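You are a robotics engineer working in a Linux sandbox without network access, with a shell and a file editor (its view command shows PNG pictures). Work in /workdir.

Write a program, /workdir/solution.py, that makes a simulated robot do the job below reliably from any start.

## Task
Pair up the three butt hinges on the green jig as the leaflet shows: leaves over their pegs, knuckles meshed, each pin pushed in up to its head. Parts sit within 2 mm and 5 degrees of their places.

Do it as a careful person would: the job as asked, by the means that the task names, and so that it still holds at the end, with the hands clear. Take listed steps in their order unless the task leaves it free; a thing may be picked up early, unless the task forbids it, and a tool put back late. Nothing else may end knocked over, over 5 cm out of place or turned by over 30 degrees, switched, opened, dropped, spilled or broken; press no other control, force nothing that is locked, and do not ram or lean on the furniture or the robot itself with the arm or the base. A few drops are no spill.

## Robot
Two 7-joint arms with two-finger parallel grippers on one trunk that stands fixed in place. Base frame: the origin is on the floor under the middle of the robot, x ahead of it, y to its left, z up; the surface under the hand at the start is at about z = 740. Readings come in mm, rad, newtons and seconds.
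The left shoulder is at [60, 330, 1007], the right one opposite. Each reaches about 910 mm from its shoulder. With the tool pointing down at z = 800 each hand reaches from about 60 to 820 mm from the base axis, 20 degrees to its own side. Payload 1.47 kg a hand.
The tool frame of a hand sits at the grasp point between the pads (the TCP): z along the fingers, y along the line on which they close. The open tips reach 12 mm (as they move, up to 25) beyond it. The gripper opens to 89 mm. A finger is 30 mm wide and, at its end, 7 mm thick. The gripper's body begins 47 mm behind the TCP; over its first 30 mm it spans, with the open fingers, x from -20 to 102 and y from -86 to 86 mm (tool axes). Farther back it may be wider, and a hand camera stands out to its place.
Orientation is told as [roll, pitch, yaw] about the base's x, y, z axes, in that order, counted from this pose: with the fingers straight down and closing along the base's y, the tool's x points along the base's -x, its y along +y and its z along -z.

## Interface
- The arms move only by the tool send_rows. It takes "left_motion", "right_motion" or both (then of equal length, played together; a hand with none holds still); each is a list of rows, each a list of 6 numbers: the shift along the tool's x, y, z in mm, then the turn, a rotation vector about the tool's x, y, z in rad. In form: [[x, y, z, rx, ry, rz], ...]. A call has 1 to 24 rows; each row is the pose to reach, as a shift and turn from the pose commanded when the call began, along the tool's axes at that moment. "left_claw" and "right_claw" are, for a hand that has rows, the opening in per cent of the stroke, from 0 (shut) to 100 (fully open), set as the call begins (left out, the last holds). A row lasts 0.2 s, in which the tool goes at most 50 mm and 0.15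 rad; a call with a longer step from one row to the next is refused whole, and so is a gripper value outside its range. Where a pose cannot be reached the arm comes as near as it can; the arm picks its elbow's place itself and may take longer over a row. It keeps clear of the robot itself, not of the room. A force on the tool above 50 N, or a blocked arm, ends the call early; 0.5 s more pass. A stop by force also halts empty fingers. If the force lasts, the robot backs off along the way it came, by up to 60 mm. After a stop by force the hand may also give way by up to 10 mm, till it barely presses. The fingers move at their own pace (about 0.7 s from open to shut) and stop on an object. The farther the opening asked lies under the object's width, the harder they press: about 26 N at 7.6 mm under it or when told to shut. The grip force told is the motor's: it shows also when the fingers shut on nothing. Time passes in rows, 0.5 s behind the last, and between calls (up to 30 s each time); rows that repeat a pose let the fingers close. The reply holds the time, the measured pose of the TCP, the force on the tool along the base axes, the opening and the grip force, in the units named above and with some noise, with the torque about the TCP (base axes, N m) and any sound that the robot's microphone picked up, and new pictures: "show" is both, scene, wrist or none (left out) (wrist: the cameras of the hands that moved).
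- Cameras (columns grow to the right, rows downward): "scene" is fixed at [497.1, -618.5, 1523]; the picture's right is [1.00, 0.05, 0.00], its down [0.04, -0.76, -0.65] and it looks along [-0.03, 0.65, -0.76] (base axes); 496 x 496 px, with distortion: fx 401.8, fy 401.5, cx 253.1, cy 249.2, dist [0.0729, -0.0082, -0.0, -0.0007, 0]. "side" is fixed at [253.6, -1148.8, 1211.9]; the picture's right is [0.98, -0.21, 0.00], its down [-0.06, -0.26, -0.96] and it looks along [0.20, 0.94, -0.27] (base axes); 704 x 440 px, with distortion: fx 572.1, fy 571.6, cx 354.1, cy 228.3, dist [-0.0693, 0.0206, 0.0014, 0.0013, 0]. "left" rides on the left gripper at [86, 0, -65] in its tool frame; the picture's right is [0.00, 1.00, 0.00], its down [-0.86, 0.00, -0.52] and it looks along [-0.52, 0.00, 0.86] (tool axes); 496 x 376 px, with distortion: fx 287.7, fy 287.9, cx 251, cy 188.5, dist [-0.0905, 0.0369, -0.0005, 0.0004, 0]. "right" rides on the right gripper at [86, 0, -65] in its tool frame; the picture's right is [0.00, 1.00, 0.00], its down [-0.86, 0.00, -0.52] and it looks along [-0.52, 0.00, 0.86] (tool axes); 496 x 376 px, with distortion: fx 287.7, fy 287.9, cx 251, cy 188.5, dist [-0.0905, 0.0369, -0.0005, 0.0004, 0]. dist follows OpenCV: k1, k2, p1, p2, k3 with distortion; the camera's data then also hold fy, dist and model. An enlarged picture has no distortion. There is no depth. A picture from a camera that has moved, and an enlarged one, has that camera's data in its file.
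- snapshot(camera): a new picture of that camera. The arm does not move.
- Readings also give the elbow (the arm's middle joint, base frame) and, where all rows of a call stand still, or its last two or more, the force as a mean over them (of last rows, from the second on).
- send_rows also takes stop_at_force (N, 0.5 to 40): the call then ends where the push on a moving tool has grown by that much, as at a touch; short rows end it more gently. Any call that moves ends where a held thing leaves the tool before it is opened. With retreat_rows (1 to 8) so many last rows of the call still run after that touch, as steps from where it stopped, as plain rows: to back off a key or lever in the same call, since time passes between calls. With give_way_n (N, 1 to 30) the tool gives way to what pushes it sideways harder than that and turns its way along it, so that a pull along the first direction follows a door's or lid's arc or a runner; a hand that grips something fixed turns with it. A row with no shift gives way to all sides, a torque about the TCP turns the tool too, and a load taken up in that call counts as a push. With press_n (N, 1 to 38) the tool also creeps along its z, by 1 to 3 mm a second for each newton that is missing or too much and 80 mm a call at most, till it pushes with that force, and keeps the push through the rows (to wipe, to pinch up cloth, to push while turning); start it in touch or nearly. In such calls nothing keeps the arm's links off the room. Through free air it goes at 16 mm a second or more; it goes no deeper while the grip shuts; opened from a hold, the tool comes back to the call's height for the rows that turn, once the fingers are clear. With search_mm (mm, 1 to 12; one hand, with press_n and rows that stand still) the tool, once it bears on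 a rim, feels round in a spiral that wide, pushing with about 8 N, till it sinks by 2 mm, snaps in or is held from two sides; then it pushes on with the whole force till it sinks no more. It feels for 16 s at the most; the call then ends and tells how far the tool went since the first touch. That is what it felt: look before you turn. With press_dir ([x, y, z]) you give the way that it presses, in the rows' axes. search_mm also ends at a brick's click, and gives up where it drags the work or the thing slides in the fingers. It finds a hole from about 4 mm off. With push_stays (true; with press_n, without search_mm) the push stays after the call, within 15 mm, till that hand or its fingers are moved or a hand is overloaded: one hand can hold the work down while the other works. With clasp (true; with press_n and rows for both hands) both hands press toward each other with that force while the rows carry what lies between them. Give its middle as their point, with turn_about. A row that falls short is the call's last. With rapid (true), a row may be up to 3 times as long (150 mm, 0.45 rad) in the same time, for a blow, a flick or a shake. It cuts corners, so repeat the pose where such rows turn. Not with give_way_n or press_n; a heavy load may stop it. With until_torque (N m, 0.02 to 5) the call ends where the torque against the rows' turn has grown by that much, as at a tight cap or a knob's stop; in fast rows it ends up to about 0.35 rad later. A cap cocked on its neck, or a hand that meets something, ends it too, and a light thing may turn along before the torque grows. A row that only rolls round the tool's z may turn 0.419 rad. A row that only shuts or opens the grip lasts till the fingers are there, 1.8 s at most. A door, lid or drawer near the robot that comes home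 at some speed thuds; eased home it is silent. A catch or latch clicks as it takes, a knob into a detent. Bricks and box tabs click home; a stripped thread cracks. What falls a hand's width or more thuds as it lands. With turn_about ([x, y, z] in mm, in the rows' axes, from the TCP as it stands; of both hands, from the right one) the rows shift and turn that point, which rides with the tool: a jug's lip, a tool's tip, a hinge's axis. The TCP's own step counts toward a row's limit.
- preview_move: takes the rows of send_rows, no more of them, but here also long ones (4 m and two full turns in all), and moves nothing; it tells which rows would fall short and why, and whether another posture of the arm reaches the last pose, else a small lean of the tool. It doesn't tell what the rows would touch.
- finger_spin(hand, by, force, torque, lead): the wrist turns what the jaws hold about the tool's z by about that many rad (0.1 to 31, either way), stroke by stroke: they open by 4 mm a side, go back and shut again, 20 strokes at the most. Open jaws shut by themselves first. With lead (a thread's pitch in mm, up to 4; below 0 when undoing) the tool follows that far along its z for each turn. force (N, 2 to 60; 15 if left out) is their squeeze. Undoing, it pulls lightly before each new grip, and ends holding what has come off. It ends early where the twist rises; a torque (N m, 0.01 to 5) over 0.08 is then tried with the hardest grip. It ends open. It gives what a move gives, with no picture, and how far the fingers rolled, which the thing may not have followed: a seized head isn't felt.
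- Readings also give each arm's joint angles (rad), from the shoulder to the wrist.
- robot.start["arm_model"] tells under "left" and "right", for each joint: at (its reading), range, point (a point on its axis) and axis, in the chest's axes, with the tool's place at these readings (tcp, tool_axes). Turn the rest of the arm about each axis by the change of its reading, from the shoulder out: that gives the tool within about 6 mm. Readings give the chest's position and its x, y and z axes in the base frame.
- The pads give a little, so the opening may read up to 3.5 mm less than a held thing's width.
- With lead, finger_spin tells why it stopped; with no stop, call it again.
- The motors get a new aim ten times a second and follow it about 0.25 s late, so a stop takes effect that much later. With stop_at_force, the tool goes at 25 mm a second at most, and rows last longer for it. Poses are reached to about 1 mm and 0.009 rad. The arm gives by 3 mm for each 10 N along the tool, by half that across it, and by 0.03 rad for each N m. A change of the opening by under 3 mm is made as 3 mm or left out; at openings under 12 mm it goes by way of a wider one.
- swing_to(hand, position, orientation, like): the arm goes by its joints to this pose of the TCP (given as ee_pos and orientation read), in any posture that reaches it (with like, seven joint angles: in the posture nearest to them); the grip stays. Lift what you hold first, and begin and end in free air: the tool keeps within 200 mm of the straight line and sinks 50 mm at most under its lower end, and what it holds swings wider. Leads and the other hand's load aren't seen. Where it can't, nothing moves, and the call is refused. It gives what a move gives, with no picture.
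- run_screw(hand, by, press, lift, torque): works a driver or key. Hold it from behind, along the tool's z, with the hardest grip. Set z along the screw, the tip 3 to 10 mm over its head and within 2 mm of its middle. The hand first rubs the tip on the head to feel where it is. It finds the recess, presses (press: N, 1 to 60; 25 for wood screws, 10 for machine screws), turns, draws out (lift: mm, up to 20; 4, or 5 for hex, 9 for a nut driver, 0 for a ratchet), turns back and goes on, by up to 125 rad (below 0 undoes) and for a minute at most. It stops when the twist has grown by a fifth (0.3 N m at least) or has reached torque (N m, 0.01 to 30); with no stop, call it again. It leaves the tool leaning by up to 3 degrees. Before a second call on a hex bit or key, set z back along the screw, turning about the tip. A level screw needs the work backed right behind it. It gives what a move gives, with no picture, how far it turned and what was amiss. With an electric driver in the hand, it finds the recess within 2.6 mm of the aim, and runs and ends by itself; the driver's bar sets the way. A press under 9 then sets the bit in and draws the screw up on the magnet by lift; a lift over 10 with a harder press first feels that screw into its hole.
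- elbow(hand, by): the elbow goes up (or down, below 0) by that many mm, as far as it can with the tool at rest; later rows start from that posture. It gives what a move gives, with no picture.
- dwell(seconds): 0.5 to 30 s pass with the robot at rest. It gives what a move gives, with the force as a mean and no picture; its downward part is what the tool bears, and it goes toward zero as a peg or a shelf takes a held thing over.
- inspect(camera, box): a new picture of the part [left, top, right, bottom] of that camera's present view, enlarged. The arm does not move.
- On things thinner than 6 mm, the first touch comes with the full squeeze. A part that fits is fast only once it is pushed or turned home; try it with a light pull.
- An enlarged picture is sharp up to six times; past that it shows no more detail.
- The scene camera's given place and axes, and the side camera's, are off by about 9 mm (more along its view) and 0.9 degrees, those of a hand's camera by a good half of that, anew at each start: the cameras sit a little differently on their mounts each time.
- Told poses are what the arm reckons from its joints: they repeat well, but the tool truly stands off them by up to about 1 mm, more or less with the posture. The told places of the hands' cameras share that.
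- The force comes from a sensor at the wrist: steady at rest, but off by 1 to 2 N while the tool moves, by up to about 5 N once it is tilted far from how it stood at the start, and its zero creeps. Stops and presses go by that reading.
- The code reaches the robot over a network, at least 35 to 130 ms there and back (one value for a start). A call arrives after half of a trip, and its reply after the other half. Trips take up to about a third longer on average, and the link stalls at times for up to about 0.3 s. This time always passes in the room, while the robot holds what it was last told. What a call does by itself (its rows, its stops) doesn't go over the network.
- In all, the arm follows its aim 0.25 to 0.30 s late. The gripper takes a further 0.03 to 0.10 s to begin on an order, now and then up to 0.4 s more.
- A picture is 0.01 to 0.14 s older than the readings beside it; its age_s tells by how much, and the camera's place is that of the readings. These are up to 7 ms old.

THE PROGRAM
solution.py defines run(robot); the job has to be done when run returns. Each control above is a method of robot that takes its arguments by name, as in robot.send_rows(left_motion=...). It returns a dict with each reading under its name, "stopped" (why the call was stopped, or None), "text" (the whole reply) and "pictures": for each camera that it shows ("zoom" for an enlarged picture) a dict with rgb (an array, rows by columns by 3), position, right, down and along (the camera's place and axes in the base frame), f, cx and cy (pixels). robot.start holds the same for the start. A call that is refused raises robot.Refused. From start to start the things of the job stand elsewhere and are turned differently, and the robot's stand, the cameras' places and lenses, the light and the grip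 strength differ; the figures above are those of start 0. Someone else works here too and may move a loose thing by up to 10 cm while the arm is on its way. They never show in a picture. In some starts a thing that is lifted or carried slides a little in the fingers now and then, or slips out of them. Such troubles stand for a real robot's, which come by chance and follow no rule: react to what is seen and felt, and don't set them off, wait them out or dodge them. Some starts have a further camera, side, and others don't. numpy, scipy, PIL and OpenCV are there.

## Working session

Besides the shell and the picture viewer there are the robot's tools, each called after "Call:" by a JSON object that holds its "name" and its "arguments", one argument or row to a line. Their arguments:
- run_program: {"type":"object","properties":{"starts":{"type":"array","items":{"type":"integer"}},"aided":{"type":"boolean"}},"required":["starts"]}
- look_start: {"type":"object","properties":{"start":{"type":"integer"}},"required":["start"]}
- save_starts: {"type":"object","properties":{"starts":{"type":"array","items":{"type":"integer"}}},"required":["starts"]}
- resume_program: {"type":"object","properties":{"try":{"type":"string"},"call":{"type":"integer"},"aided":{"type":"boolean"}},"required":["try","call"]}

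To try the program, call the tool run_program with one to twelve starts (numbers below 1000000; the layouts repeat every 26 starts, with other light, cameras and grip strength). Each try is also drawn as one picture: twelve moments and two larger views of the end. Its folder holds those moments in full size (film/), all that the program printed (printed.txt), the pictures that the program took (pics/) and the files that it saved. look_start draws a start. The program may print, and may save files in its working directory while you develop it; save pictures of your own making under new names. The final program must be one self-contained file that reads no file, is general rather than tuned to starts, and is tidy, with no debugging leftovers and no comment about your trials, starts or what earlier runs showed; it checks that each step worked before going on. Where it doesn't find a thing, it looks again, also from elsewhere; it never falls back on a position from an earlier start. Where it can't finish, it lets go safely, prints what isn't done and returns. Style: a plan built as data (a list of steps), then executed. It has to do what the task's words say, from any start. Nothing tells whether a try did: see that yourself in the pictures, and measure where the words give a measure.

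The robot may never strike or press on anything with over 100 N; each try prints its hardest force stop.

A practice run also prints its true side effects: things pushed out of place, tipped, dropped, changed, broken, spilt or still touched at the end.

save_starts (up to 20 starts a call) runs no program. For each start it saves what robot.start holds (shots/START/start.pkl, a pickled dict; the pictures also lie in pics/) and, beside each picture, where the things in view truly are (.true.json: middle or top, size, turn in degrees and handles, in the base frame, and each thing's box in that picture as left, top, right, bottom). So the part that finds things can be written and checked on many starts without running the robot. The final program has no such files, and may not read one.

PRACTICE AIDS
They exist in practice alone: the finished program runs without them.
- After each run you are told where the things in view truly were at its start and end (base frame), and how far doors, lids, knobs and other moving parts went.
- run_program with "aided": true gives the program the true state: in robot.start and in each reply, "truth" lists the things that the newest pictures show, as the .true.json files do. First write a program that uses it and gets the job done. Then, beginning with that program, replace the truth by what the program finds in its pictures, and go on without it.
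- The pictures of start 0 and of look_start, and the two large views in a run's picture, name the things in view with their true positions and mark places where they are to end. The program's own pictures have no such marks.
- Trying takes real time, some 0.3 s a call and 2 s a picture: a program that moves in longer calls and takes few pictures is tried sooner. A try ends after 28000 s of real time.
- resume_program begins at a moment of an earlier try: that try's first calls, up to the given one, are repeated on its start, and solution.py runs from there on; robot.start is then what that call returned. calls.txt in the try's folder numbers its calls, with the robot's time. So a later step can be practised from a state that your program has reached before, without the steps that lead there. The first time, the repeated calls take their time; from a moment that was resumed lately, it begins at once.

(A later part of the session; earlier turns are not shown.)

```bash
cd /workdir; cat src/a_geometry.py src/b_arm.py
```

```text
"""Pair up three butt hinges on the green jig.

The hand cameras find the jig and the parts by fitting edge models to their
pictures. Each part is picked up, measured in the fingers, brought to its
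place and checked there. Lengths are in mm, angles in rad, forces in N.
"""
import math
from collections import Counter
from contextlib import suppress
from dataclasses import dataclass
from functools import cached_property, lru_cache
from itertools import product

import cv2
import numpy as np
from scipy.optimize import least_squares
from scipy.spatial import ConvexHull
from scipy.spatial.transform import Rotation

# ---------------------------------------------------------------- frames

inv = np.linalg.inv
norm = np.linalg.norm


def frame(position=(0, 0, 0), turn=(0, 0, 0)):
    """4 x 4 pose from a position and a rotation vector."""
    pose = np.eye(4)
    pose[:3, :3] = Rotation.from_rotvec(turn).as_matrix()
    pose[:3, 3] = position
    return pose


def shift(x=0.0, y=0.0, z=0.0):
    return frame((x, y, z))


def turn(x=0.0, y=0.0, z=0.0):
    return frame(turn=(x, y, z))


def six(pose):
    """Position and rotation vector of a pose."""
    return np.r_[pose[:3, 3], Rotation.from_matrix(pose[:3, :3]).as_rotvec()]


def apply(pose, points):
    return np.asarray(points, float) @ pose[:3, :3].T + pose[:3, 3]


def heading(pose):
    return math.atan2(pose[1, 0], pose[0, 0])


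def lifted(pose, height):
    return shift(z=height) @ pose


def leaning(lean, yaw=0.0, roll=0.0):
    """Tool axes with the camera ahead and the fingers `lean` forward of straight down."""
    return turn(z=yaw) @ turn(x=roll) @ turn(y=-lean) @ turn(x=math.pi)


# ---------------------------------------------------------------- shapes

FAR = 30.0              # distances beyond this are not told apart


def block(xs, ys, zs):
    return np.array([(x, y, z) for x in xs for y in ys for z in zs], float)


def lathe(origin, axis, profile, sides=24):
    """Corners of a turned body; the profile lists (place along the axis, radius)."""
    angles = 2 * np.pi * np.arange(sides) / sides
    rings = [np.c_[np.full(sides, at), r * np.cos(angles), r * np.sin(angles)] for at, r in profile]
    return np.roll(np.vstack(rings), axis, axis=1) + origin


class Solid:
    """A convex body."""

    def __init__(self, corners):
        self.corners = np.asarray(corners, float)
        self.hull = ConvexHull(self.corners)
        self.planes = np.unique(self.hull.equations.round(6), axis=0)
        self.middle = (self.corners.min(0) + self.corners.max(0)) / 2
        self.radius = norm(self.corners - self.middle, axis=1).max()

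    def edges(self):
        """Each edge as its two ends and the normals of its two faces."""
        normals = self.hull.equations[:, :3]
        for i, neighbours in enumerate(self.hull.neighbors):
            for k, j in enumerate(neighbours):
                if j > i and normals[i] @ normals[j] < 0.9999:
                    a, b = self.corners[np.delete(self.hull.simplices[i], k)]
                    yield a, b, normals[i], normals[j]

    def hides(self, points, eye):
        """Which points the body hides from the eye."""
        rays, to_middle = eye - points, self.middle - points
        along = np.clip((rays * to_middle).sum(1) / (rays * rays).sum(1), 0, 1)
        near = norm(to_middle - along[:, None] * rays, axis=1) < self.radius
        depth = -0.12 - points[near] @ self.planes[:, :3].T - self.planes[:, 3]
        rate = rays[near] @ self.planes[:, :3].T + 1e-9
        crossing = depth / rate
        hidden = np.zeros(len(points), bool)
        hidden[near] = (np.where(rate < 0, crossing, 0).max(1).clip(0)
                        < np.where(rate > 0, crossing, 1).min(1).clip(None, 1))
        return hidden

    def distance(self, points):
        """Lower bound of the nearest point's distance from the body; negative inside."""
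        near = points[norm(points - self.middle, axis=1) < self.radius + FAR]
        return (near @ self.planes[:, :3].T + self.planes[:, 3]).max(1).min(initial=FAR)


class Model:
    """Convex bodies and the sampled edges by which a picture shows them.

    `rims` are circles (middle, axis, side they face, radius); `bulk` are
    bodies that hide things but whose own edges are not looked for. `cue` tells how
    an edge shows: as a step in colour, as one in hue alone (where highlights would be
    false edges) or as a ridge. A `slim` model is placed by its axis and its ends.
    """

    def __init__(self, bodies, rims=(), bulk=(), spacing=1.5, cue="colour", slim=False):
        self.cue = cue
        self.solids = [Solid(corners) for corners in bodies]
        lines = [edge for solid in self.solids for edge in solid.edges()]
        self.solids += [Solid(corners) for corners in bulk]
        for middle, axis, side, radius in rims:
            circle, normal = lathe(middle, axis, [(0, radius)]), side * np.eye(3)[axis]
            lines += [(a, b, normal, normal) for a, b in zip(circle, np.roll(circle, 1, 0))]
        rows = []
        for a, b, one, other in lines:
            length = norm(b - a)
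            count = math.ceil(length / spacing)
            sharp = one is other or (one @ other < 0.7 and cue == "colour")
            rows += [np.r_[a + (b - a) * (i + 0.5) / count, (b - a) / length, one, other, sharp,
                           math.sqrt(length / count / spacing)] for i in range(count)]
        rows = np.array(rows)
        self.points, self.tangents, *self.normals = np.hsplit(rows[:, :12], 4)
        self.sharp, self.weights = rows[:, 12] > 0, rows[:, 13]
        self.anchors = self.points * (1, 0, 0) if slim else self.points
        self.corners = np.vstack([solid.corners for solid in self.solids])
        self.middle = (self.corners.min(0) + self.corners.max(0)) / 2
        self.radius = norm(self.corners - self.middle, axis=1).max()

    def hides(self, points, eye):
        return np.any([solid.hides(points, eye) for solid in self.solids], axis=0)

    def distance(self, other, pose):
        """How near the edges and corners of another model, placed in this one's frame, come to it."""
        points = apply(pose, np.vstack([other.points, other.corners]))
        return min(solid.distance(points) for solid in self.solids)

    def outline(self, eye):
        """Indices of the edge samples that show from the eye."""
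        one, other = (((eye - self.points) * normal).sum(1) > 0 for normal in self.normals)
        index = np.flatnonzero((one != other) | (self.sharp & one))
        return index[~self.hides(self.points[index], eye)]


def underside(model, pose):
    """Height of a model's lowest corner."""
    return apply(pose, model.corners)[:, 2].min()


# ---------------------------------------------------------------- the things of the job

BENCH_Z = 740.0
RAIL_HEIGHT = 22.0      # the racks hold the parts so high above the bench
BLOCK_HEIGHT = 34.0     # the jig's blocks carry the leaves so high
PEG_HEIGHT = 6.6
PLATE = 3.0             # thickness of a leaf
KNUCKLE = 6.0           # radius of a knuckle, and the height of its bore
SHANK, HEAD = 3.0, 6.5  # radii of a pin
HEAD_LENGTH = 13.0


@dataclass(frozen=True)
class Hinge:
    """The jig's frame: on the bench under the front end of the middle hinge, x along the pins."""
    finish: str
    length: float
    width: float        # of a leaf, from the pin's axis to its outer edge
    station: float      # y of its axis on the jig

    @property
    def leaves(self):
        return Part(self, 1), Part(self, -1)

    def holes(self, side):
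        """(x, y) of a leaf's screw holes, from the middle of the hinge."""
        x = self.length / 2 - (10 if side > 0 else 20)
        return [(end * x, side * (self.width - 13)) for end in (-1, 1)]

    def knuckles(self, side):
        """From and to where a leaf's knuckles run along the axis."""
        pitch, end = self.length / 5, self.length / 2
        return [(max(-end, (k - 0.5) * pitch + 0.5 - (k == -2)), min(end, (k + 0.5) * pitch - 0.5 + (k == 2)))
                for k in ((-2, 0, 2) if side > 0 else (-1, 1))]


HINGES = (Hinge("steel", 100, 38, 98), Hinge("brass", 88, 35, 0), Hinge("black", 76, 32, -98))


@dataclass(frozen=True)
class Part:
    """A leaf (side +1: three knuckles, plate to the left; -1: two knuckles) or a pin (side 0).

    A leaf's frame lies under the middle of its knuckles' axis, a pin's on its axis under the head.
    """
    hinge: Hinge
    side: int

    def __str__(self):
        return f"{self.hinge.finish} {('pin', 'three-knuckle leaf', 'two-knuckle leaf')[self.side]}"

    @property
    def is_pin(self):
        return self.side == 0

    @property
    def seat(self):
        """Where the part belongs, in the jig's frame."""
        if self.is_pin:
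            return shift(0, self.hinge.station, BLOCK_HEIGHT + KNUCKLE)
        return shift(self.hinge.length / 2, self.hinge.station, BLOCK_HEIGHT)

    @property
    def racked(self):
        """How it lies on its rack, over the base's origin."""
        return shift(z=BENCH_Z + RAIL_HEIGHT + SHANK * self.is_pin)

    @property
    def flat(self):
        """How it lies on the bare bench."""
        if self.is_pin:
            return shift(z=BENCH_Z + HEAD) @ turn(y=(HEAD - SHANK) / self.hinge.length)
        return shift(z=BENCH_Z)

    @property
    def tilts(self):
        """Ways of lying that look alike from above: for a leaf, on a slope to either side, and upside down."""
        if self.is_pin:
            return [np.eye(4)]
        middle = shift(*self.model.middle)
        return [middle @ turn(x=roll) @ turn(y=over) @ inv(middle) for over in (0, math.pi) for roll in (0, 0.4, -0.4)]

    def middle(self, pose):
        return apply(pose, self.model.middle)

    @property
    @lru_cache(maxsize=None)
    def rack(self):
        """The stretch of rack under it, in its frame."""
        x, y, _ = self.model.middle
        half, floor = 25 if self.is_pin else 36, BENCH_Z - self.racked[2, 3]
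        x += 38 - self.hinge.length / 2 if self.is_pin else 0
        rails = [block((x + end * 22, x + end * 30), (y - half, y + half), (floor + 9.5, 0)) for end in (-1, 1)]
        return Model(rails + [block((x - 41, x + 41), (y - half, y + half), (floor, floor + 9.5))], spacing=3)

    @property
    @lru_cache(maxsize=None)
    def centre_line(self):
        """Of a pin's shank."""
        return Model([lathe((0, 0, 0), 0, [(10, 0.02), (self.hinge.length - 8, 0.02)], 4)], cue="ridge")

    @property
    @lru_cache(maxsize=None)
    def model(self):
        length, width, side = self.hinge.length, self.hinge.width, self.side
        if self.is_pin:
            return Model([lathe((0, 0, 0), 0, [(-HEAD_LENGTH, 4.5), (-11.6, HEAD), (-1, HEAD), (0, 5.5)]),
                          lathe((0, 0, 0), 0, [(-1, SHANK), (length - 4.7, SHANK), (length - 1, 1.4)])],
                         cue="colour" if self.hinge.finish == "black" else "hue", slim=True)
        spans = self.hinge.knuckles(side)
        plate = block((-length / 2, length / 2), (7 * side, width * side), (0, PLATE))
        knuckles = [lathe((0, 0, KNUCKLE), 0, [(a, KNUCKLE), (b, KNUCKLE)]) for a, b in spans]
        rims = [((x, y, PLATE), 2, 1, 4.1) for x, y in self.hinge.holes(side)]
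        rims += [((x, y, 0), 2, -1, 2.7) for x, y in self.hinge.holes(side)]
        tabs = [block(span, (2 * side, 8 * side), (0, PLATE)) for span in spans]
        return Model([plate] + knuckles, rims, tabs)


def jig_model():
    bodies = [block((0.2, 119.4), (-149.5, 149.5), (0, 10.1))]
    for hinge in HINGES:
        y, half, end = hinge.station, hinge.width - 7.1, hinge.length
        bodies.append(block((1.05, end - 0.15), (y - half, y + half), (10.1, BLOCK_HEIGHT)))
        bodies.append(block((end + 1.15, end + 8.9), (y - 5.9, y + 5.9), (10.1, 45.9)))
        bodies += [lathe((end / 2 + x, y + across, BLOCK_HEIGHT), 2,
                         [(0, 2.35), (2.4, 2.35), (PEG_HEIGHT, 0.86)], 16)
                   for x, across in hinge.holes(1) + hinge.holes(-1)]
    return Model(bodies, spacing=2.5)


JIG = jig_model()
LEAFLET = Model([np.vstack([block((145, 400), (-220, 220), (0,)), block((290, 400), (-220, 220), (220,))])], spacing=10)
PARTS = [Part(hinge, side) for hinge in HINGES for side in (1, -1, 0)]

# ---------------------------------------------------------------- the hand

STROKE = 88.9
CAMERA = shift(86.3, 0, -64.7) @ turn(y=-0.543) @ turn(z=math.pi / 2)
PALM = Model([block((-20, 102), (-60, 60), (-47, -77)), block((-42, 42), (-50, 50), (-77, -200))], spacing=8)
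WRIST_OFFSET, WRIST_TO_TCP = 76.0, 247.0


def fingertip(gap):
    """How far the fingers reach beyond the TCP; they swing on links of 55 mm."""
    return math.sqrt(55 ** 2 - (gap / 2 - 9) ** 2) - 30.5


def slab(half_width, ys, top, tip, corner):
    """A finger's plate with a rounded end."""
    arc = [(half_width - corner * (1 - math.cos(a)), tip - corner * (1 - math.sin(a)))
           for a in np.linspace(0, math.pi / 2, 6)]
    return np.array([(s * x, y, z) for x, z in arc + [(half_width, top)] for s in (1, -1) for y in ys])


@lru_cache(maxsize=64)
def hand_model(gap):
    """The fingers and their links in the tool's frame."""
    tip, y = fingertip(gap), gap / 2
    finger = [slab(15, (y, y + 2), tip - 40, tip - 1, 2.5), slab(16, (y + 2, y + 7), tip - 42, tip, 3)]
    bulk = [slab(9, (y + 7, y + 15), tip - 42, tip - 5, 7),
            np.vstack([block((-13, 13), (y + 1, y + 21), (tip - 37, tip - 50)), block((-13, 13), (y, y + 45), (tip - 65,))])]
    mirror = np.array([1, -1, 1])
    return Model(finger + [body * mirror for body in finger], bulk=bulk + [body * mirror for body in bulk], spacing=1.0)

# ---------------------------------------------------------------- the arm's kinematics

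class Kinematics:
    """One arm as a chain of joint axes, used to choose postures with the elbow up."""

    def __init__(self, model, chest):
        self.at = np.array(model["at"])
        self.limits = np.array(model["range"]).T
        self.axes = np.array(model["axis"])
        self.points = np.array(model["point"]) + chest
        self.tool = frame(np.array(model["tcp"]) + chest)
        self.tool[:3, :3] = Rotation.from_matrix(np.array(model["tool_axes"]).T).as_matrix()
        self.shoulder = self.points[0]

    def forward(self, angles):
        """The tool's pose, and a point on each joint's axis."""
        pose, points = np.eye(4), []
        for point, rotation in zip(self.points, Rotation.from_rotvec(self.axes * (angles - self.at)[:, None]).as_matrix()):
            points.append(apply(pose, point))
            step = np.eye(4)
            step[:3, :3], step[:3, 3] = rotation, point - rotation @ point
            pose = pose @ step
        return pose @ self.tool, np.array(points)

    def stretch(self, pose):
        """Distance from the shoulder to the wrist with the tool at this pose."""
        x, y, z = apply(inv(pose), self.shoulder)
        return math.hypot(math.hypot(x, y) - WRIST_OFFSET, z + WRIST_TO_TCP)

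    def posture(self, pose):
        """Joint angles for the pose with the elbow up, or None.

        Where the tool leans far forward, the right elbow goes outward so that the wrist stays bent.
        The left elbow comes no nearer to the wall than its shoulder or its hand.
        """
        x, y = pose[:2, 3] - self.shoulder[:2]
        sense = self.axes[0, 2]
        bearing, out = math.atan2(y, x) * sense, sense > 0 and pose[0, 2] > 0.55
        roll = bearing - heading(pose) * sense + 1.2 * out
        liked = np.array([bearing, 0.2, 0.4 * out, 2.0, -1.2 * out, 0.8, math.remainder(roll, 2 * math.pi)])
        lowest, highest = self.limits[0] + 0.1, self.limits[1] - 0.1
        lowest[5] = 0.2 if out else lowest[5]

        def errors(angles):
            now, points = self.forward(angles)
            beyond = max(0, points[3, 1] - max(abs(self.shoulder[1]), pose[1, 3]))
            return np.r_[six(inv(pose) @ now) * np.repeat((0.1, 30), 3), (angles - liked)[[2, 4]] * (1, 0.3), 0.03 * beyond]

        found = least_squares(errors, liked.clip(lowest + 0.1, highest - 0.1), bounds=(lowest, highest), ftol=1e-3, max_nfev=60)
        return found.x if norm(found.fun[:6]) < 0.3 else None

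    def dip(self, start, end, corners):
        """How far corners that ride with the tool sink under both ends of the way from one posture to another."""
        heights = [apply(self.forward(angles)[0], corners)[:, 2].min() for angles in np.linspace(start, end, 12)]
        return min(heights[0], heights[-1]) - min(heights)
```

```bash
cd /workdir; cat src/c_vision.py src/d_search.py
```

```text
# ---------------------------------------------------------------- fitting models to pictures

def ramp(values, low, high):
    return np.clip((values - low) / (high - low), 0, 1)


def standing_out(colours, ground):
    """How clearly colours differ from a ground; in brightness alone it takes more than a shadow."""
    change = 100 * np.log((colours + 40.0) / (ground + 40.0))
    return ramp(norm(change - 0.85 * change.mean(-1, keepdims=True), axis=-1), 4, 10)


class View:
    """A hand camera's picture, freed of distortion; `mount` leads from the camera's told place to its true one."""

    def __init__(self, picture, gap, mount):
        self.hand = hand_model(round(gap * 4) / 4)
        self.told = frame(picture["position"])
        self.told[:3, :3] = Rotation.from_matrix(np.c_[picture["right"], picture["down"], picture["along"]]).as_matrix()
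        self.camera, self.from_tool = self.told @ mount, inv(CAMERA @ mount)
        self.lens = np.array([[picture["f"], 0, picture["cx"]], [0, picture.get("fy", picture["f"]), picture["cy"]], [0, 0, 1]])
        self.size = picture["rgb"].shape[1::-1]
        maps = cv2.initUndistortRectifyMap(self.lens, np.array(picture.get("dist", np.zeros(5))), None,
                                           self.lens, self.size, cv2.CV_32FC1)
        image = cv2.remap(picture["rgb"].astype(np.float32), *maps, cv2.INTER_CUBIC, borderMode=cv2.BORDER_REPLICATE)
        self.image = cv2.GaussianBlur(image.clip(0, 255), (0, 0), 0.7)
        logs = 100 * np.log(self.image + 40)
        self.hues = logs - logs.mean(2, keepdims=True)

    def pixels(self, points):
        """Where points given in the camera's frame appear."""
        rays = points @ self.lens.T
        return rays[:, :2] / rays[:, 2:].clip(1, None)

    def contains(self, pixels, margin=3):
        return ((pixels > margin) & (pixels < np.array(self.size) - 1 - margin)).all(1)

    def sight(self, model, pose, sought=True):
        """A sighting of a model whose pose in the base frame is what `pose()` gives."""
        from_base = inv(self.camera)
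        return Sighting(self, model, lambda: from_base @ pose(), sought)

    def sight_hand(self):
        return Sighting(self, self.hand, lambda: self.from_tool, sought=False)

    @cached_property
    def ridges(self):
        """Brightest along the middle of bands, as wide as an enlarged pin, that stand out from their ground."""
        odd = standing_out(self.image, cv2.medianBlur(self.image.astype(np.uint8), 41))
        return 10 * cv2.GaussianBlur(odd, (0, 0), 3.5).astype(np.float32)

    def edges_near(self, pixels, normals, radius, cue):
        """Offset along each normal to the likeliest edge or ridge, and its contrast over the grain."""
        image = {"colour": self.image, "hue": self.hues}[cue] if cue != "ridge" else self.ridges
        steps = np.arange(-radius - 1, radius + 1.1, 0.5)
        line = pixels[:, None] + steps[:, None] * normals[:, None]
        along = normals[:, None, ::-1] * (-1, 1)
        profile = np.mean([cv2.remap(image, (line + k * along).astype(np.float32), None, cv2.INTER_LINEAR,
                                     borderMode=cv2.BORDER_REPLICATE) for k in (-1.5, 0, 1.5)], axis=0)
        if cue == "ridge":
            slope = profile[:, 1:-1]
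        else:
            slope = norm(profile[:, 2:] - profile[:, :-2], axis=2) / (0.3 + np.median(norm(image[1::8] - image[:-1:8], axis=2)))
        before, here, after, steps = slope[:, :-2], slope[:, 1:-1], slope[:, 2:], steps[2:-2]
        peaks = here * ((here > before) & (here >= after))
        best = np.arange(len(pixels)), (np.sqrt(peaks) * np.exp(-0.8 * (steps / radius) ** 2)).argmax(1)
        fine = (before - after)[best] / np.minimum((before - 2 * here + after)[best], -1e-6)
        return steps[best[1]] + 0.25 * fine.clip(-1, 1), peaks[best]


class Unknown:
    """A pose to be fitted: a first guess, and how far off it may be along and about its axes."""

    def __init__(self, guess, shifts, turns):
        self.guess, self.offset = guess, np.zeros(6)
        self.spread = np.r_[np.broadcast_to(shifts, 3), np.broadcast_to(turns, 3)]
        self.pose = guess

    def move(self, step):
        self.offset = self.offset + step
        self.pose = self.guess @ frame(self.offset[:3], self.offset[3:])


@dataclass
class Sighting:
    """A model in a picture; `place()` gives its pose in the camera's frame."""
    view: View
    model: Model
    place: callable
    sought: bool = True     # otherwise it only hides what lies behind it
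    support: float = 0.0    # share of its edges that the picture bears out
    shown: float = 0.0      # share of its edges that are in view

    def measure(self, others, radius):
        """Edge samples in view: indices, their normals in the picture, offsets found, weights."""
        pose = self.place()
        index = outline = self.model.outline(inv(pose)[:3, 3])
        index = index[self.view.contains(self.view.pixels(apply(pose, self.model.points[index])))]
        for other in others:
            if other is not self and other.view is self.view:
                to_other = inv(other.place())
                index = index[~other.model.hides(apply(to_other @ pose, self.model.points[index]), to_other[:3, 3])]
        self.shown, self.support = len(index) / len(outline), 0.0
        if len(index) < 8:
            return None
        points = self.model.points[index]
        pixels = self.view.pixels(apply(pose, points))
        along = self.view.pixels(apply(pose, points + 0.01 * self.model.tangents[index])) - pixels
        length = norm(along, axis=1)
        normals = along[:, ::-1] * (-1, 1) / length[:, None]
        radius *= 4 if self.model.cue == "ridge" else 1
        offsets, contrast = self.view.edges_near(pixels, normals, radius, self.model.cue)
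        weights = self.model.weights[index] ** 2 * np.minimum(length / length.mean(), 1)
        self.support = np.average((abs(offsets) < 0.9) & (contrast > 1.5), weights=weights)
        weights = weights * (contrast / 5).clip(0, 1) ** 2 / (1 + (3 * offsets / radius) ** 2) ** 2
        return index, normals, offsets, weights


def fit(sightings, unknowns, radii=(8, 6, 4, 3, 2, 2)):
    """Move the unknowns until the models' edges lie on those of the pictures."""
    spread = np.concatenate([unknown.spread for unknown in unknowns])
    for radius in radii:
        matrix = np.eye(len(spread))
        vector = -np.concatenate([unknown.offset for unknown in unknowns]) / spread
        for sighting in sightings:
            if not sighting.sought or not (samples := sighting.measure(sightings, radius)):
                continue
            index, normals, offsets, weights = samples
            points = sighting.model.anchors[index]
            pixels, columns = sighting.view.pixels(apply(sighting.place(), points)), []
            for unknown in unknowns:
                for nudge in np.diag(unknown.spread / 1000):
                    unknown.move(nudge)
                    columns.append(1000 * ((sighting.view.pixels(apply(sighting.place(), points)) - pixels) * normals).sum(1))
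                    unknown.move(-nudge)
            jacobian = np.array(columns)
            matrix += (jacobian * weights) @ jacobian.T
            vector += (jacobian * weights) @ offsets
        for unknown, step in zip(unknowns, (np.linalg.solve(matrix, vector) * spread).reshape(-1, 6)):
            unknown.move(step)

# ---------------------------------------------------------------- finding things by their colour

UNSEEN = 0.3            # the tint taken for places that a picture does not show
ALL_YAWS = np.arange(72) * math.pi / 36


def silhouette(shape, outlines):
    """Mask of the convex hulls of some sets of pixels."""
    mask = np.zeros(shape, np.uint8)
    for pixels in outlines:
        cv2.fillConvexPoly(mask, cv2.convexHull((16 * pixels).astype(np.int32)), 255, cv2.LINE_AA, 4)
    return mask.astype(np.float32) / 255


def wood_colour(view):
    """Log colour of the bench, which fills most of a picture taken from high up."""
    return np.median(np.log(view.image + 10).reshape(-1, 3), axis=0)


def tint(view, wood, name, known):
    """How much each pixel looks like a finish, the jig's green or plain grey; the fingers and known things are blanked."""
    red, green, blue = np.moveaxis(np.log(view.image + 10) - wood, 2, 0)
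    yellow, pale = 2 * green - red - blue, blue - red
    plain = ramp(yellow, 0.25, 0.1)
    grey, glare = plain * ramp(pale, 0.1, 0.28), 0.7 * ramp(view.image[..., 1], 215, 245)
    values = {"green": ramp(green - red, 0.3, 0.45),
              "grey": ramp(pale, 0.1, 0.28),
              "steel": np.maximum(grey * ramp(green, -0.9, 0.1), glare),
              "brass": np.maximum(ramp(yellow, 0.1, 0.28) * ramp(pale, 0.25, 0.05), glare),
              "black": np.maximum(grey * ramp(green, 0.6, -0.1),
                                  plain * ramp(pale, -0.08, 0.12) * ramp(green, -0.1, -0.35))}[name]
    blanked = [(view.hand, view.from_tool, 7)] + [(model, inv(view.camera) @ pose, 1) for model, pose in known]
    for model, pose, rim in blanked:
        outlines = [view.pixels(apply(pose, solid.corners)) for solid in model.solids]
        covered = cv2.dilate(silhouette(red.shape, outlines), np.ones((rim, rim)))
        values = values * (1 - covered) + UNSEEN * covered
    return values.astype(np.float32)


class Plan:
    """The tint that some pictures show, laid on a level plane; rows run along y, columns along x."""

    def __init__(self, views, wood, name, height, cells=560, known=()):
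        cameras = [view.camera for view in views]
        centre = np.mean([pose[:3, 3] + pose[:3, 2] * (height - pose[2, 3]) / pose[2, 2] for pose in cameras], axis=0)
        self.step = max(1.0, (cameras[0][2, 3] - height) / views[0].lens[0, 0])
        self.origin = centre[:2] - cells / 2 * self.step
        to_base = np.array([[self.step, 0, self.origin[0]], [0, self.step, self.origin[1]], [0, 0, height], [0, 0, 1]])
        self.values = np.mean([
            cv2.warpPerspective(tint(view, wood, name, known), view.lens @ inv(view.camera)[:3] @ to_base, (cells, cells),
                                flags=cv2.INTER_LINEAR | cv2.WARP_INVERSE_MAP, borderValue=UNSEEN)
            for view in views], axis=0)

    def matches(self, model, rest, yaws=ALL_YAWS, count=1):
        """The best (score, pose) of a model that lies as at `rest`, but shifted and turned on the plane."""
        rest = shift(*-apply(rest, model.middle)[:2]) @ rest
        half, scores = int(model.radius / self.step) + 6, []
        for yaw in yaws:
            inside = silhouette((2 * half + 1,) * 2, [apply(turn(z=yaw) @ rest, solid.corners)[:, :2] / self.step + half
                                                      for solid in model.solids])
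            around = cv2.dilate(inside, np.ones((9, 9))) - inside
            scores.append(cv2.filter2D(self.values, -1, inside / inside.sum() - 1.5 * around / around.sum()))
        scores, found = np.array(scores), []
        best = scores.max(0)
        for _ in range(count):
            _, score, _, (u, v) = cv2.minMaxLoc(best)
            place = shift(*self.origin + self.step * np.array([u, v])) @ turn(z=yaws[scores[:, v, u].argmax()])
            found.append((score, place @ rest))
            cv2.circle(best, (u, v), int(25 / self.step), 0, -1)
        return found


def match_jig(view, wood):
    plan = Plan([view], wood, "green", BENCH_Z + 12)
    return plan.matches(JIG, shift(z=BENCH_Z), np.linspace(-0.2, 0.2, 17))[0]


def match_part(views, wood, part, rest, count=1, cells=560, known=()):
    plan = Plan(views, wood, part.hinge.finish, rest[2, 3] + PLATE * (not part.is_pin), cells, known)
    return plan.matches(part.model, rest, count=count)


def sticking_out(view, pin, seat):
    """How far something that differs from the bench on both sides reaches out from the mouth of a pin's hinge."""
    reach = np.arange(1.0, pin.hinge.length + 25)
    lines = [view.pixels(apply(inv(view.camera) @ seat, np.c_[-reach, 0 * reach + y, 0 * reach])) for y in (-11, 11, -1.5, 0, 1.5)]
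    left, right, *middle = cv2.remap(view.image, np.float32(lines), None, cv2.INTER_LINEAR)
    values = np.minimum(standing_out(np.array(middle), left), standing_out(np.array(middle), right)).mean(0)
    return np.r_[0, np.cumsum(values - 0.6)].argmax()


def wall_beside(view, wood, jig):
    """The y at which the bench ends on the left, or at which the picture of it does."""
    plan = Plan([view], wood, "grey", BENCH_Z)
    ys = plan.origin[1] + plan.step * np.arange(len(plan.values))
    greyness = np.median(plan.values[:, 230:380], axis=1)
    return ys[(ys > jig[1, 3] + 280) & (greyness > 0.9 * UNSEEN)].min(initial=ys[-1])
```

```bash
cd /workdir; cat src/e_motion.py src/f_grips.py
```

```text
# ---------------------------------------------------------------- one arm with its hand and camera

class Setback(Exception):
    """A step did not work and has to be tried anew."""


TOOL_AT_ZERO = np.diag([-1.0, 1.0, -1.0])
MOST_ROWS = 24


class Arm:
    """Moves one arm and takes its pictures. Poses are those that its camera's told place implies."""

    def __init__(self, robot, name, side):
        self.robot, self.name, self.side = robot, name, side
        self.kinematics = Kinematics(robot.start["arm_model"][name], np.array(robot.start["chest position"]))
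        self.mount = np.eye(4)      # from the camera's told place to its true one
        self.bias = np.eye(4)       # from the tool's reading to its pose
        self.wood = None            # the bench's colour in its camera
        self.jig = None             # the jig's pose as this arm sees it
        self.note(robot.start)

    def note(self, reply):
        self.reading = frame(reply[self.name + "_ee_pos"])
        self.reading[:3, :3] = Rotation.from_euler("xyz", reply[self.name + "_orientation"]).as_matrix() @ TOOL_AT_ZERO
        self.angles = np.array(reply[self.name + "_joint angles"])
        self.gap = reply[self.name + "_finger_gap"]
        self.stopped = reply.get("stopped")

    @property
    def pose(self):
        return self.reading @ self.bias

    def look(self):
        view = View(self.robot.snapshot(camera=self.name)["pictures"][self.name], self.gap, self.mount)
        self.bias = inv(self.reading) @ view.told @ inv(CAMERA)
        return view

    def look_closer(self):
        """The middle of the camera's view, enlarged."""
        rows, columns = self.robot.start["pictures"][self.name]["rgb"].shape[:2]
        box = [columns // 4, rows // 4, 3 * columns // 4, 3 * rows // 4]
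        return View(self.robot.inspect(camera=self.name, box=box)["pictures"]["zoom"], self.gap, self.mount)

    def send(self, poses, gap=None, force=None):
        call = {self.name + "_motion": [six(inv(self.reading) @ pose @ inv(self.bias)).tolist() for pose in poses]}
        if gap is not None:
            call[self.name + "_claw"] = float(np.clip(100 * gap / STROKE, 0, 100))
        if force is not None:
            call["stop_at_force"] = force
        self.note(self.robot.send_rows(**call))
        return not self.stopped and norm((self.pose - poses[-1])[:3, 3]) < 8

    def move(self, *poses, step=40, settle=2, gap=None, force=None):
        """Go straight through the poses, `step` mm a row; with `force`, up to a touch. Tells whether it got there."""
        path = []
        for start, end in zip((self.pose,) + poses, poses):
            leg = six(inv(start) @ end)
            count = math.ceil(max(norm(leg[:3]) / step, norm(leg[3:]) / 0.11, 1))
            path += [start @ frame(*np.split(leg * (i + 1) / count, 2)) for i in range(count)]
        path += path[-1:] * settle
        return all(self.send(path[first:first + MOST_ROWS], gap, force) for first in range(0, len(path), MOST_ROWS))

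    def set_gap(self, gap):
        self.send([self.pose] * 3, gap)

    def swing(self, pose):
        """Go by the joints into the preferred posture, which rows would not keep; by rows if that is not possible."""
        reading, like = pose @ inv(self.bias), self.kinematics.posture(pose)
        if like is None:
            return self.move(pose)
        orientation = Rotation.from_matrix(reading[:3, :3] @ TOOL_AT_ZERO).as_euler("xyz")
        try:
            self.note(self.robot.swing_to(hand=self.name, position=reading[:3, 3].tolist(),
                                          orientation=orientation.tolist(), like=like.tolist()))
        except self.robot.Refused:
            return self.move(pose)
        return not self.stopped

    def cross(self, pose, corners, room):
        """Swing to a pose, unless the held corners would dip by more than `room` on the way; then go straight."""
        like = self.kinematics.posture(pose)
        if like is not None and self.kinematics.dip(self.angles, like, corners) < room:
            return self.swing(pose)
        return self.move(pose, step=25)

    def range_to(self, spot):
        return norm(spot[:2] - self.kinematics.shoulder[:2])

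    def looking_at(self, spot, distance, lean=None, yaw=0.0):
        """The tool's pose that has a spot in the middle of the picture."""
        if lean is None:
            lean = np.interp(self.range_to(spot), (220, 320, 800, 880), (-0.2, 0.25, 0.8, 1.05))
        return shift(*spot) @ leaning(lean, yaw) @ shift(*-apply(CAMERA, (0, 0, distance)))


# ---------------------------------------------------------------- grips

LEFT_OUT = 10.0         # a pin is let go so far short of home
FREE_DISC = Model([lathe((0, 0, 0), 2, [(1, 72), (8, 72)])], spacing=8)     # the room for laying a part down


@dataclass
class Grip:
    pose: np.ndarray    # of the tool, in the part's frame
    width: float        # of the part between the pads
    spare: float        # how much wider the fingers open


def lowest_corner(corners):
    return corners[corners[:, 2].argmin()]


def leaf_grip(part, lean, roll, spare):
    """Across the leaf, with one pad on a knuckle and the other, which `roll` lowers, on the plate's edge."""
    side, axes = part.side, leaning(lean, roll=-part.side * roll)
    across = -side * axes[:3, 1]
    low, high = KNUCKLE * across[2] - KNUCKLE, side * part.hinge.width * across[1]
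    corners = apply(axes, hand_model(round(high - low)).corners)
    lowest = lowest_corner(corners[corners @ across < 0])
    x = -min(2.5 * (1 / math.tan(lean) - math.tan(lean)), 13) if side > 0 else 5.3 * math.tan(lean) - 18
    x, z = x - lowest[0], 2.8 - 10 * roll - lowest[2]
    y = ((low + high) / 2 - z * across[2]) / across[1]
    return Grip(shift(x, y, z) @ axes, high - low, spare)


def head_grip(lean, depth, spare):
    """On a pin's head, from behind, the fingers' lowest corner `depth` under the axis."""
    axes = leaning(lean)
    lowest = lowest_corner(apply(axes, hand_model(round(2 * HEAD)).corners))
    x = -2.5 - min((depth + 0.3) / math.tan(lean), 22)
    return Grip(shift(x - lowest[0], 0, -depth - lowest[2]) @ axes, 2 * HEAD, spare)


def nose_on_head(lean):
    """Not a grip but a touch: the shut fingers' foremost corner behind a pin's head."""
    corners = apply(leaning(lean), hand_model(0).corners)
    x, _, z = corners[corners[:, 0].argmax()]
    return Grip(shift(-HEAD_LENGTH - x, 0, -z) @ leaning(lean), 0, 0)


@lru_cache(maxsize=None)
def fitting_grips(part):
    """The grips with which a part can be put in its place, the better ones first."""
    if part.is_pin:
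        leans = 0.75, 0.85, 0.65, 0.55, 0.45
        return [head_grip(lean, depth, spare) for spare, lean, depth in product((10, 5), leans, (8, 4.7))]
    leans = 0.45, 0.35, 0.25, 0.15, 0.55, 0.65, 0.75, 0.85
    return [leaf_grip(part, lean, roll, spare) for spare, roll, lean in product((10, 5), (0.14, 0.04), leans)]


def pinch_points(part, up):
    """Pairs of points that the pads may bear on, for a hand that comes from the direction `up`."""
    if part.is_pin:
        return [[(x, -r, 0), (x, r, 0)] for x, r in ((-HEAD_LENGTH / 2, HEAD), (20, SHANK), (38, SHANK), (56, SHANK))]
    spans, edge = part.hinge.knuckles(part.side), part.side * part.hinge.width
    across = [[(x, -part.side * KNUCKLE, KNUCKLE), (x, edge, PLATE * (up[2] > 0))] for x in np.mean(spans, axis=1)]
    ends = [[(x, 4.5 * up[1], KNUCKLE + 4.5 * up[2]) for x in span] for span in spans]
    faces = [[(x * part.hinge.length, 0.8 * edge, z) for z in (0, PLATE)] for x in (0, -0.4, 0.4)]
    return across + ends + faces


def pinches(part, lie):
    """Grips of all sorts for lifting a part however it lies, the better ones first."""
    pairs = np.array(pinch_points(part, lie[2, :3]), float)
    for spare, lean, askew, bite, pair, aside, sense in product(
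            (10, 5), (0, 0.3, -0.3, 0.6, -0.6), (0, 0.13, -0.13, 0.35, -0.35), (6, 4, 2.3), pairs, (0, 11, -11), (1, -1)):
        x, y, z = lie[:3, :3] @ (pair[1] - pair[0]) * sense
        roll = askew - math.atan2(z, math.hypot(x, y))
        if abs(roll) < 0.8:
            axes = inv(lie) @ shift(*lie[:3, 3]) @ leaning(lean, math.atan2(x, -y), roll)
            xs, ys, zs = apply(inv(axes), pair).T
            width = np.ptp(ys)
            yield Grip(axes @ shift(xs.mean() + aside, ys.mean(), zs.max() + bite - fingertip(width)), width, spare)


def evenness(part, pose):
    """1 for a part that lies level, -1 for a leaf that does so upside down."""
    return math.hypot(*pose[:2, 0]) if part.is_pin else pose[2, 2]


def ways_to_lay(part, grip):
    """The part's axes for each lean of the hand that holds it, from the least to the most even."""
    ways = [leaning(lean) @ inv(grip.pose) for lean in (-0.3, 0, 0.2, 0.4, 0.6, 0.8, 1.0, 1.15)]
    return sorted(ways, key=lambda pose: evenness(part, pose))


def sets_right(part, grip):
    """Whether the part can be laid down with this grip so that it settles right side up."""
    return evenness(part, ways_to_lay(part, grip)[-1]) > 0.36


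def drawn_up(pose, height):
    """The tool's pose raised in the plane of its fingers."""
    way = np.array([0, 0, 1]) - pose[2, 1] * pose[:3, 1]
    return shift(*way * height / way[2]) @ pose


def upright(pose):
    """A pin's pose, rolled about its own axis until its y is level."""
    return pose @ turn(x=-math.atan2(pose[2, 1], pose[2, 2]))


# ---------------------------------------------------------------- what is known of the bench

class Bench:
    """Where things are, and where that leaves room for a hand."""

    def __init__(self):
        self.wall = math.inf    # y of the wall on the left
        self.lies = {}          # where each loose part was last seen
        self.racks = {}         # where each part lay on its rack
        self.handled = set()    # parts that may no longer lie as they came
        self.seated = set()
        self.failed = []        # poses of the tool at which a grip failed

    def fixtures(self, jig):
        """(model, pose) of the jig and of what is in place on it."""
        return [(JIG, jig)] + [(part.model, jig @ part.seat) for part in PARTS if part in self.seated]

    def mates(self, jig, part):
        """(model, pose) of the parts in place that have the same finish."""
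        return [(other.model, jig @ other.seat) for other in PARTS if other in self.seated and other.hinge == part.hinge]

    def obstacles(self, jig, part):
        """(model, pose) of everything but the part; places that it has taken since are out of date."""
        lie = self.lies[part]
        at_home = part in self.racks and norm((self.racks[part] - lie)[:3, 3]) < 15
        loose = [(other.model, pose) for other, pose in self.lies.items() if other != part and other not in self.seated]
        racks = [(other.rack, pose) for other, pose in self.racks.items()
                 if other == part or not (at_home and other.side == part.side)]
        return (self.fixtures(jig) + [(LEAFLET, jig)]
                + [thing for thing in loose if self.apart(part.model, lie, [thing]) > -1.4]
                + [thing for thing in racks if self.apart(part.model, lie, [thing]) > -3.5])

    @staticmethod
    def apart(model, pose, things):
        """How near a model comes to the things; negative where it would overlap one."""
        return min((min(other.distance(model, inv(place) @ pose), model.distance(other, inv(pose) @ place))
                    for other, place in things
                    if norm(apply(place, other.middle) - apply(pose, model.middle)) < other.radius + model.radius + FAR),
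                   default=FAR)

    def hand_fits(self, pose, grip, obstacles):
        """Whether the hand has room at this pose, with the fingers as wide as for the grip."""
        for model, margin in ((hand_model(round(grip.width + grip.spare)), 0.6), (PALM, 4)):
            if underside(model, pose) < BENCH_Z + margin - 0.6 or self.apart(model, pose, obstacles) < margin:
                return False
        return True

    def ease(self, arm, pose):
        """From 0, where the arm cannot take a pose, to 1, where it is well off the wall and its wrist well bent."""
        ahead, outward = pose[0, 2], pose[1, 2] * arm.side
        if ahead < -0.6 or outward > 0.6 or not 200 < arm.kinematics.stretch(pose) < 625:
            return 0.0
        if (angles := arm.kinematics.posture(pose)) is None:
            return 0.0
        room = self.wall - arm.kinematics.forward(angles)[1][3:, 1].max()
        return min(ramp(room, 65, 105), ramp(angles[5], -0.8, 0.19))

    def choose(self, arm, part, options, lies):
        """Of the grips for which the hand has room at each of the part's lies, the first of the easiest; or None."""
        obstacles, best = self.obstacles(arm.jig, part), (0.0, None)
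        for grip in options:
            poses = [lie @ grip.pose for lie in lies]
            around = obstacles + [(part.model, lies[0])] * (grip.spare > 0)
            failures = sum(norm(six(inv(pose) @ poses[0]) * np.repeat((1, 25), 3)) < 10 for pose in self.failed)
            if failures < 2 and all(self.hand_fits(pose, grip, around) for pose in poses):
                ease = min(self.ease(arm, pose) for pose in poses[:2])
                if ease > best[0] + 0.04:
                    best = ease, grip
                if best[0] > 0.96:
                    break
        return best[1]

    def fitting_grip(self, arm, part):
        """The best grip for picking the part up and putting it in its place, or None."""
        seat = arm.jig @ part.seat
        if part.is_pin:
            way = [seat @ shift(x=-x) for x in np.linspace(LEFT_OUT, part.hinge.length + 12, 4)]
        else:
            way = [lifted(seat, self.release_height(part))]
        return self.choose(arm, part, fitting_grips(part), [self.lies[part]] + way)

    def righting_grip(self, arm, part):
        """The best grip for laying the part down right side up, or None."""
        lie = self.lies[part]
        return self.choose(arm, part, (grip for grip in pinches(part, lie) if sets_right(part, grip)), [lie])

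    def any_grip(self, arm, part):
        return self.choose(arm, part, pinches(part, self.lies[part]), [self.lies[part]])

    def release_height(self, part):
        """A leaf is let go so far over its seat, to keep the finger off the leaf beside it."""
        return 3.0 if Part(part.hinge, -part.side) in self.seated else 0.3

    def clear_place(self, arm, part, grip):
        """A pose for the held part on the bare bench, between the arms and facing ahead as far as can be.

        A leaf that stays upside down gets more room beside its knuckles, for the hand that will turn it over.
        """
        obstacles = self.obstacles(arm.jig, part)

        def is_free(spot):
            return self.apart(FREE_DISC, shift(spot[0], spot[1], BENCH_Z), obstacles) > 0

        spots = sorted(product(range(380, 681, 30), range(-420, 421, 30)), key=lambda spot: math.dist(spot, (500, 0)))
        spots = list(filter(is_free, spots))[:40]
        right = sets_right(part, grip)
        laid = ways_to_lay(part, grip)[-1 if right else 0]
        lowest = min(underside(part.model, laid), underside(hand_model(round(grip.width)), laid @ grip.pose) - 1,
                     underside(PALM, laid @ grip.pose) - 8)
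        laid = turn(z=-heading(laid)) @ shift(*-part.middle(laid)[:2], BENCH_Z - lowest) @ laid
        for yaw, spot in product((0, 0.5, -0.5, 1, -1, 1.6, -1.6, math.pi), spots):
            pose = shift(*spot) @ turn(z=yaw) @ laid
            if ((right or is_free(apply(pose, (0, -90 * part.side, 0))))
                    and self.hand_fits(pose @ grip.pose, grip, obstacles) and self.ease(arm, pose @ grip.pose) > 0.8):
                return pose
        raise Setback("there is no clear place on the bench")
```

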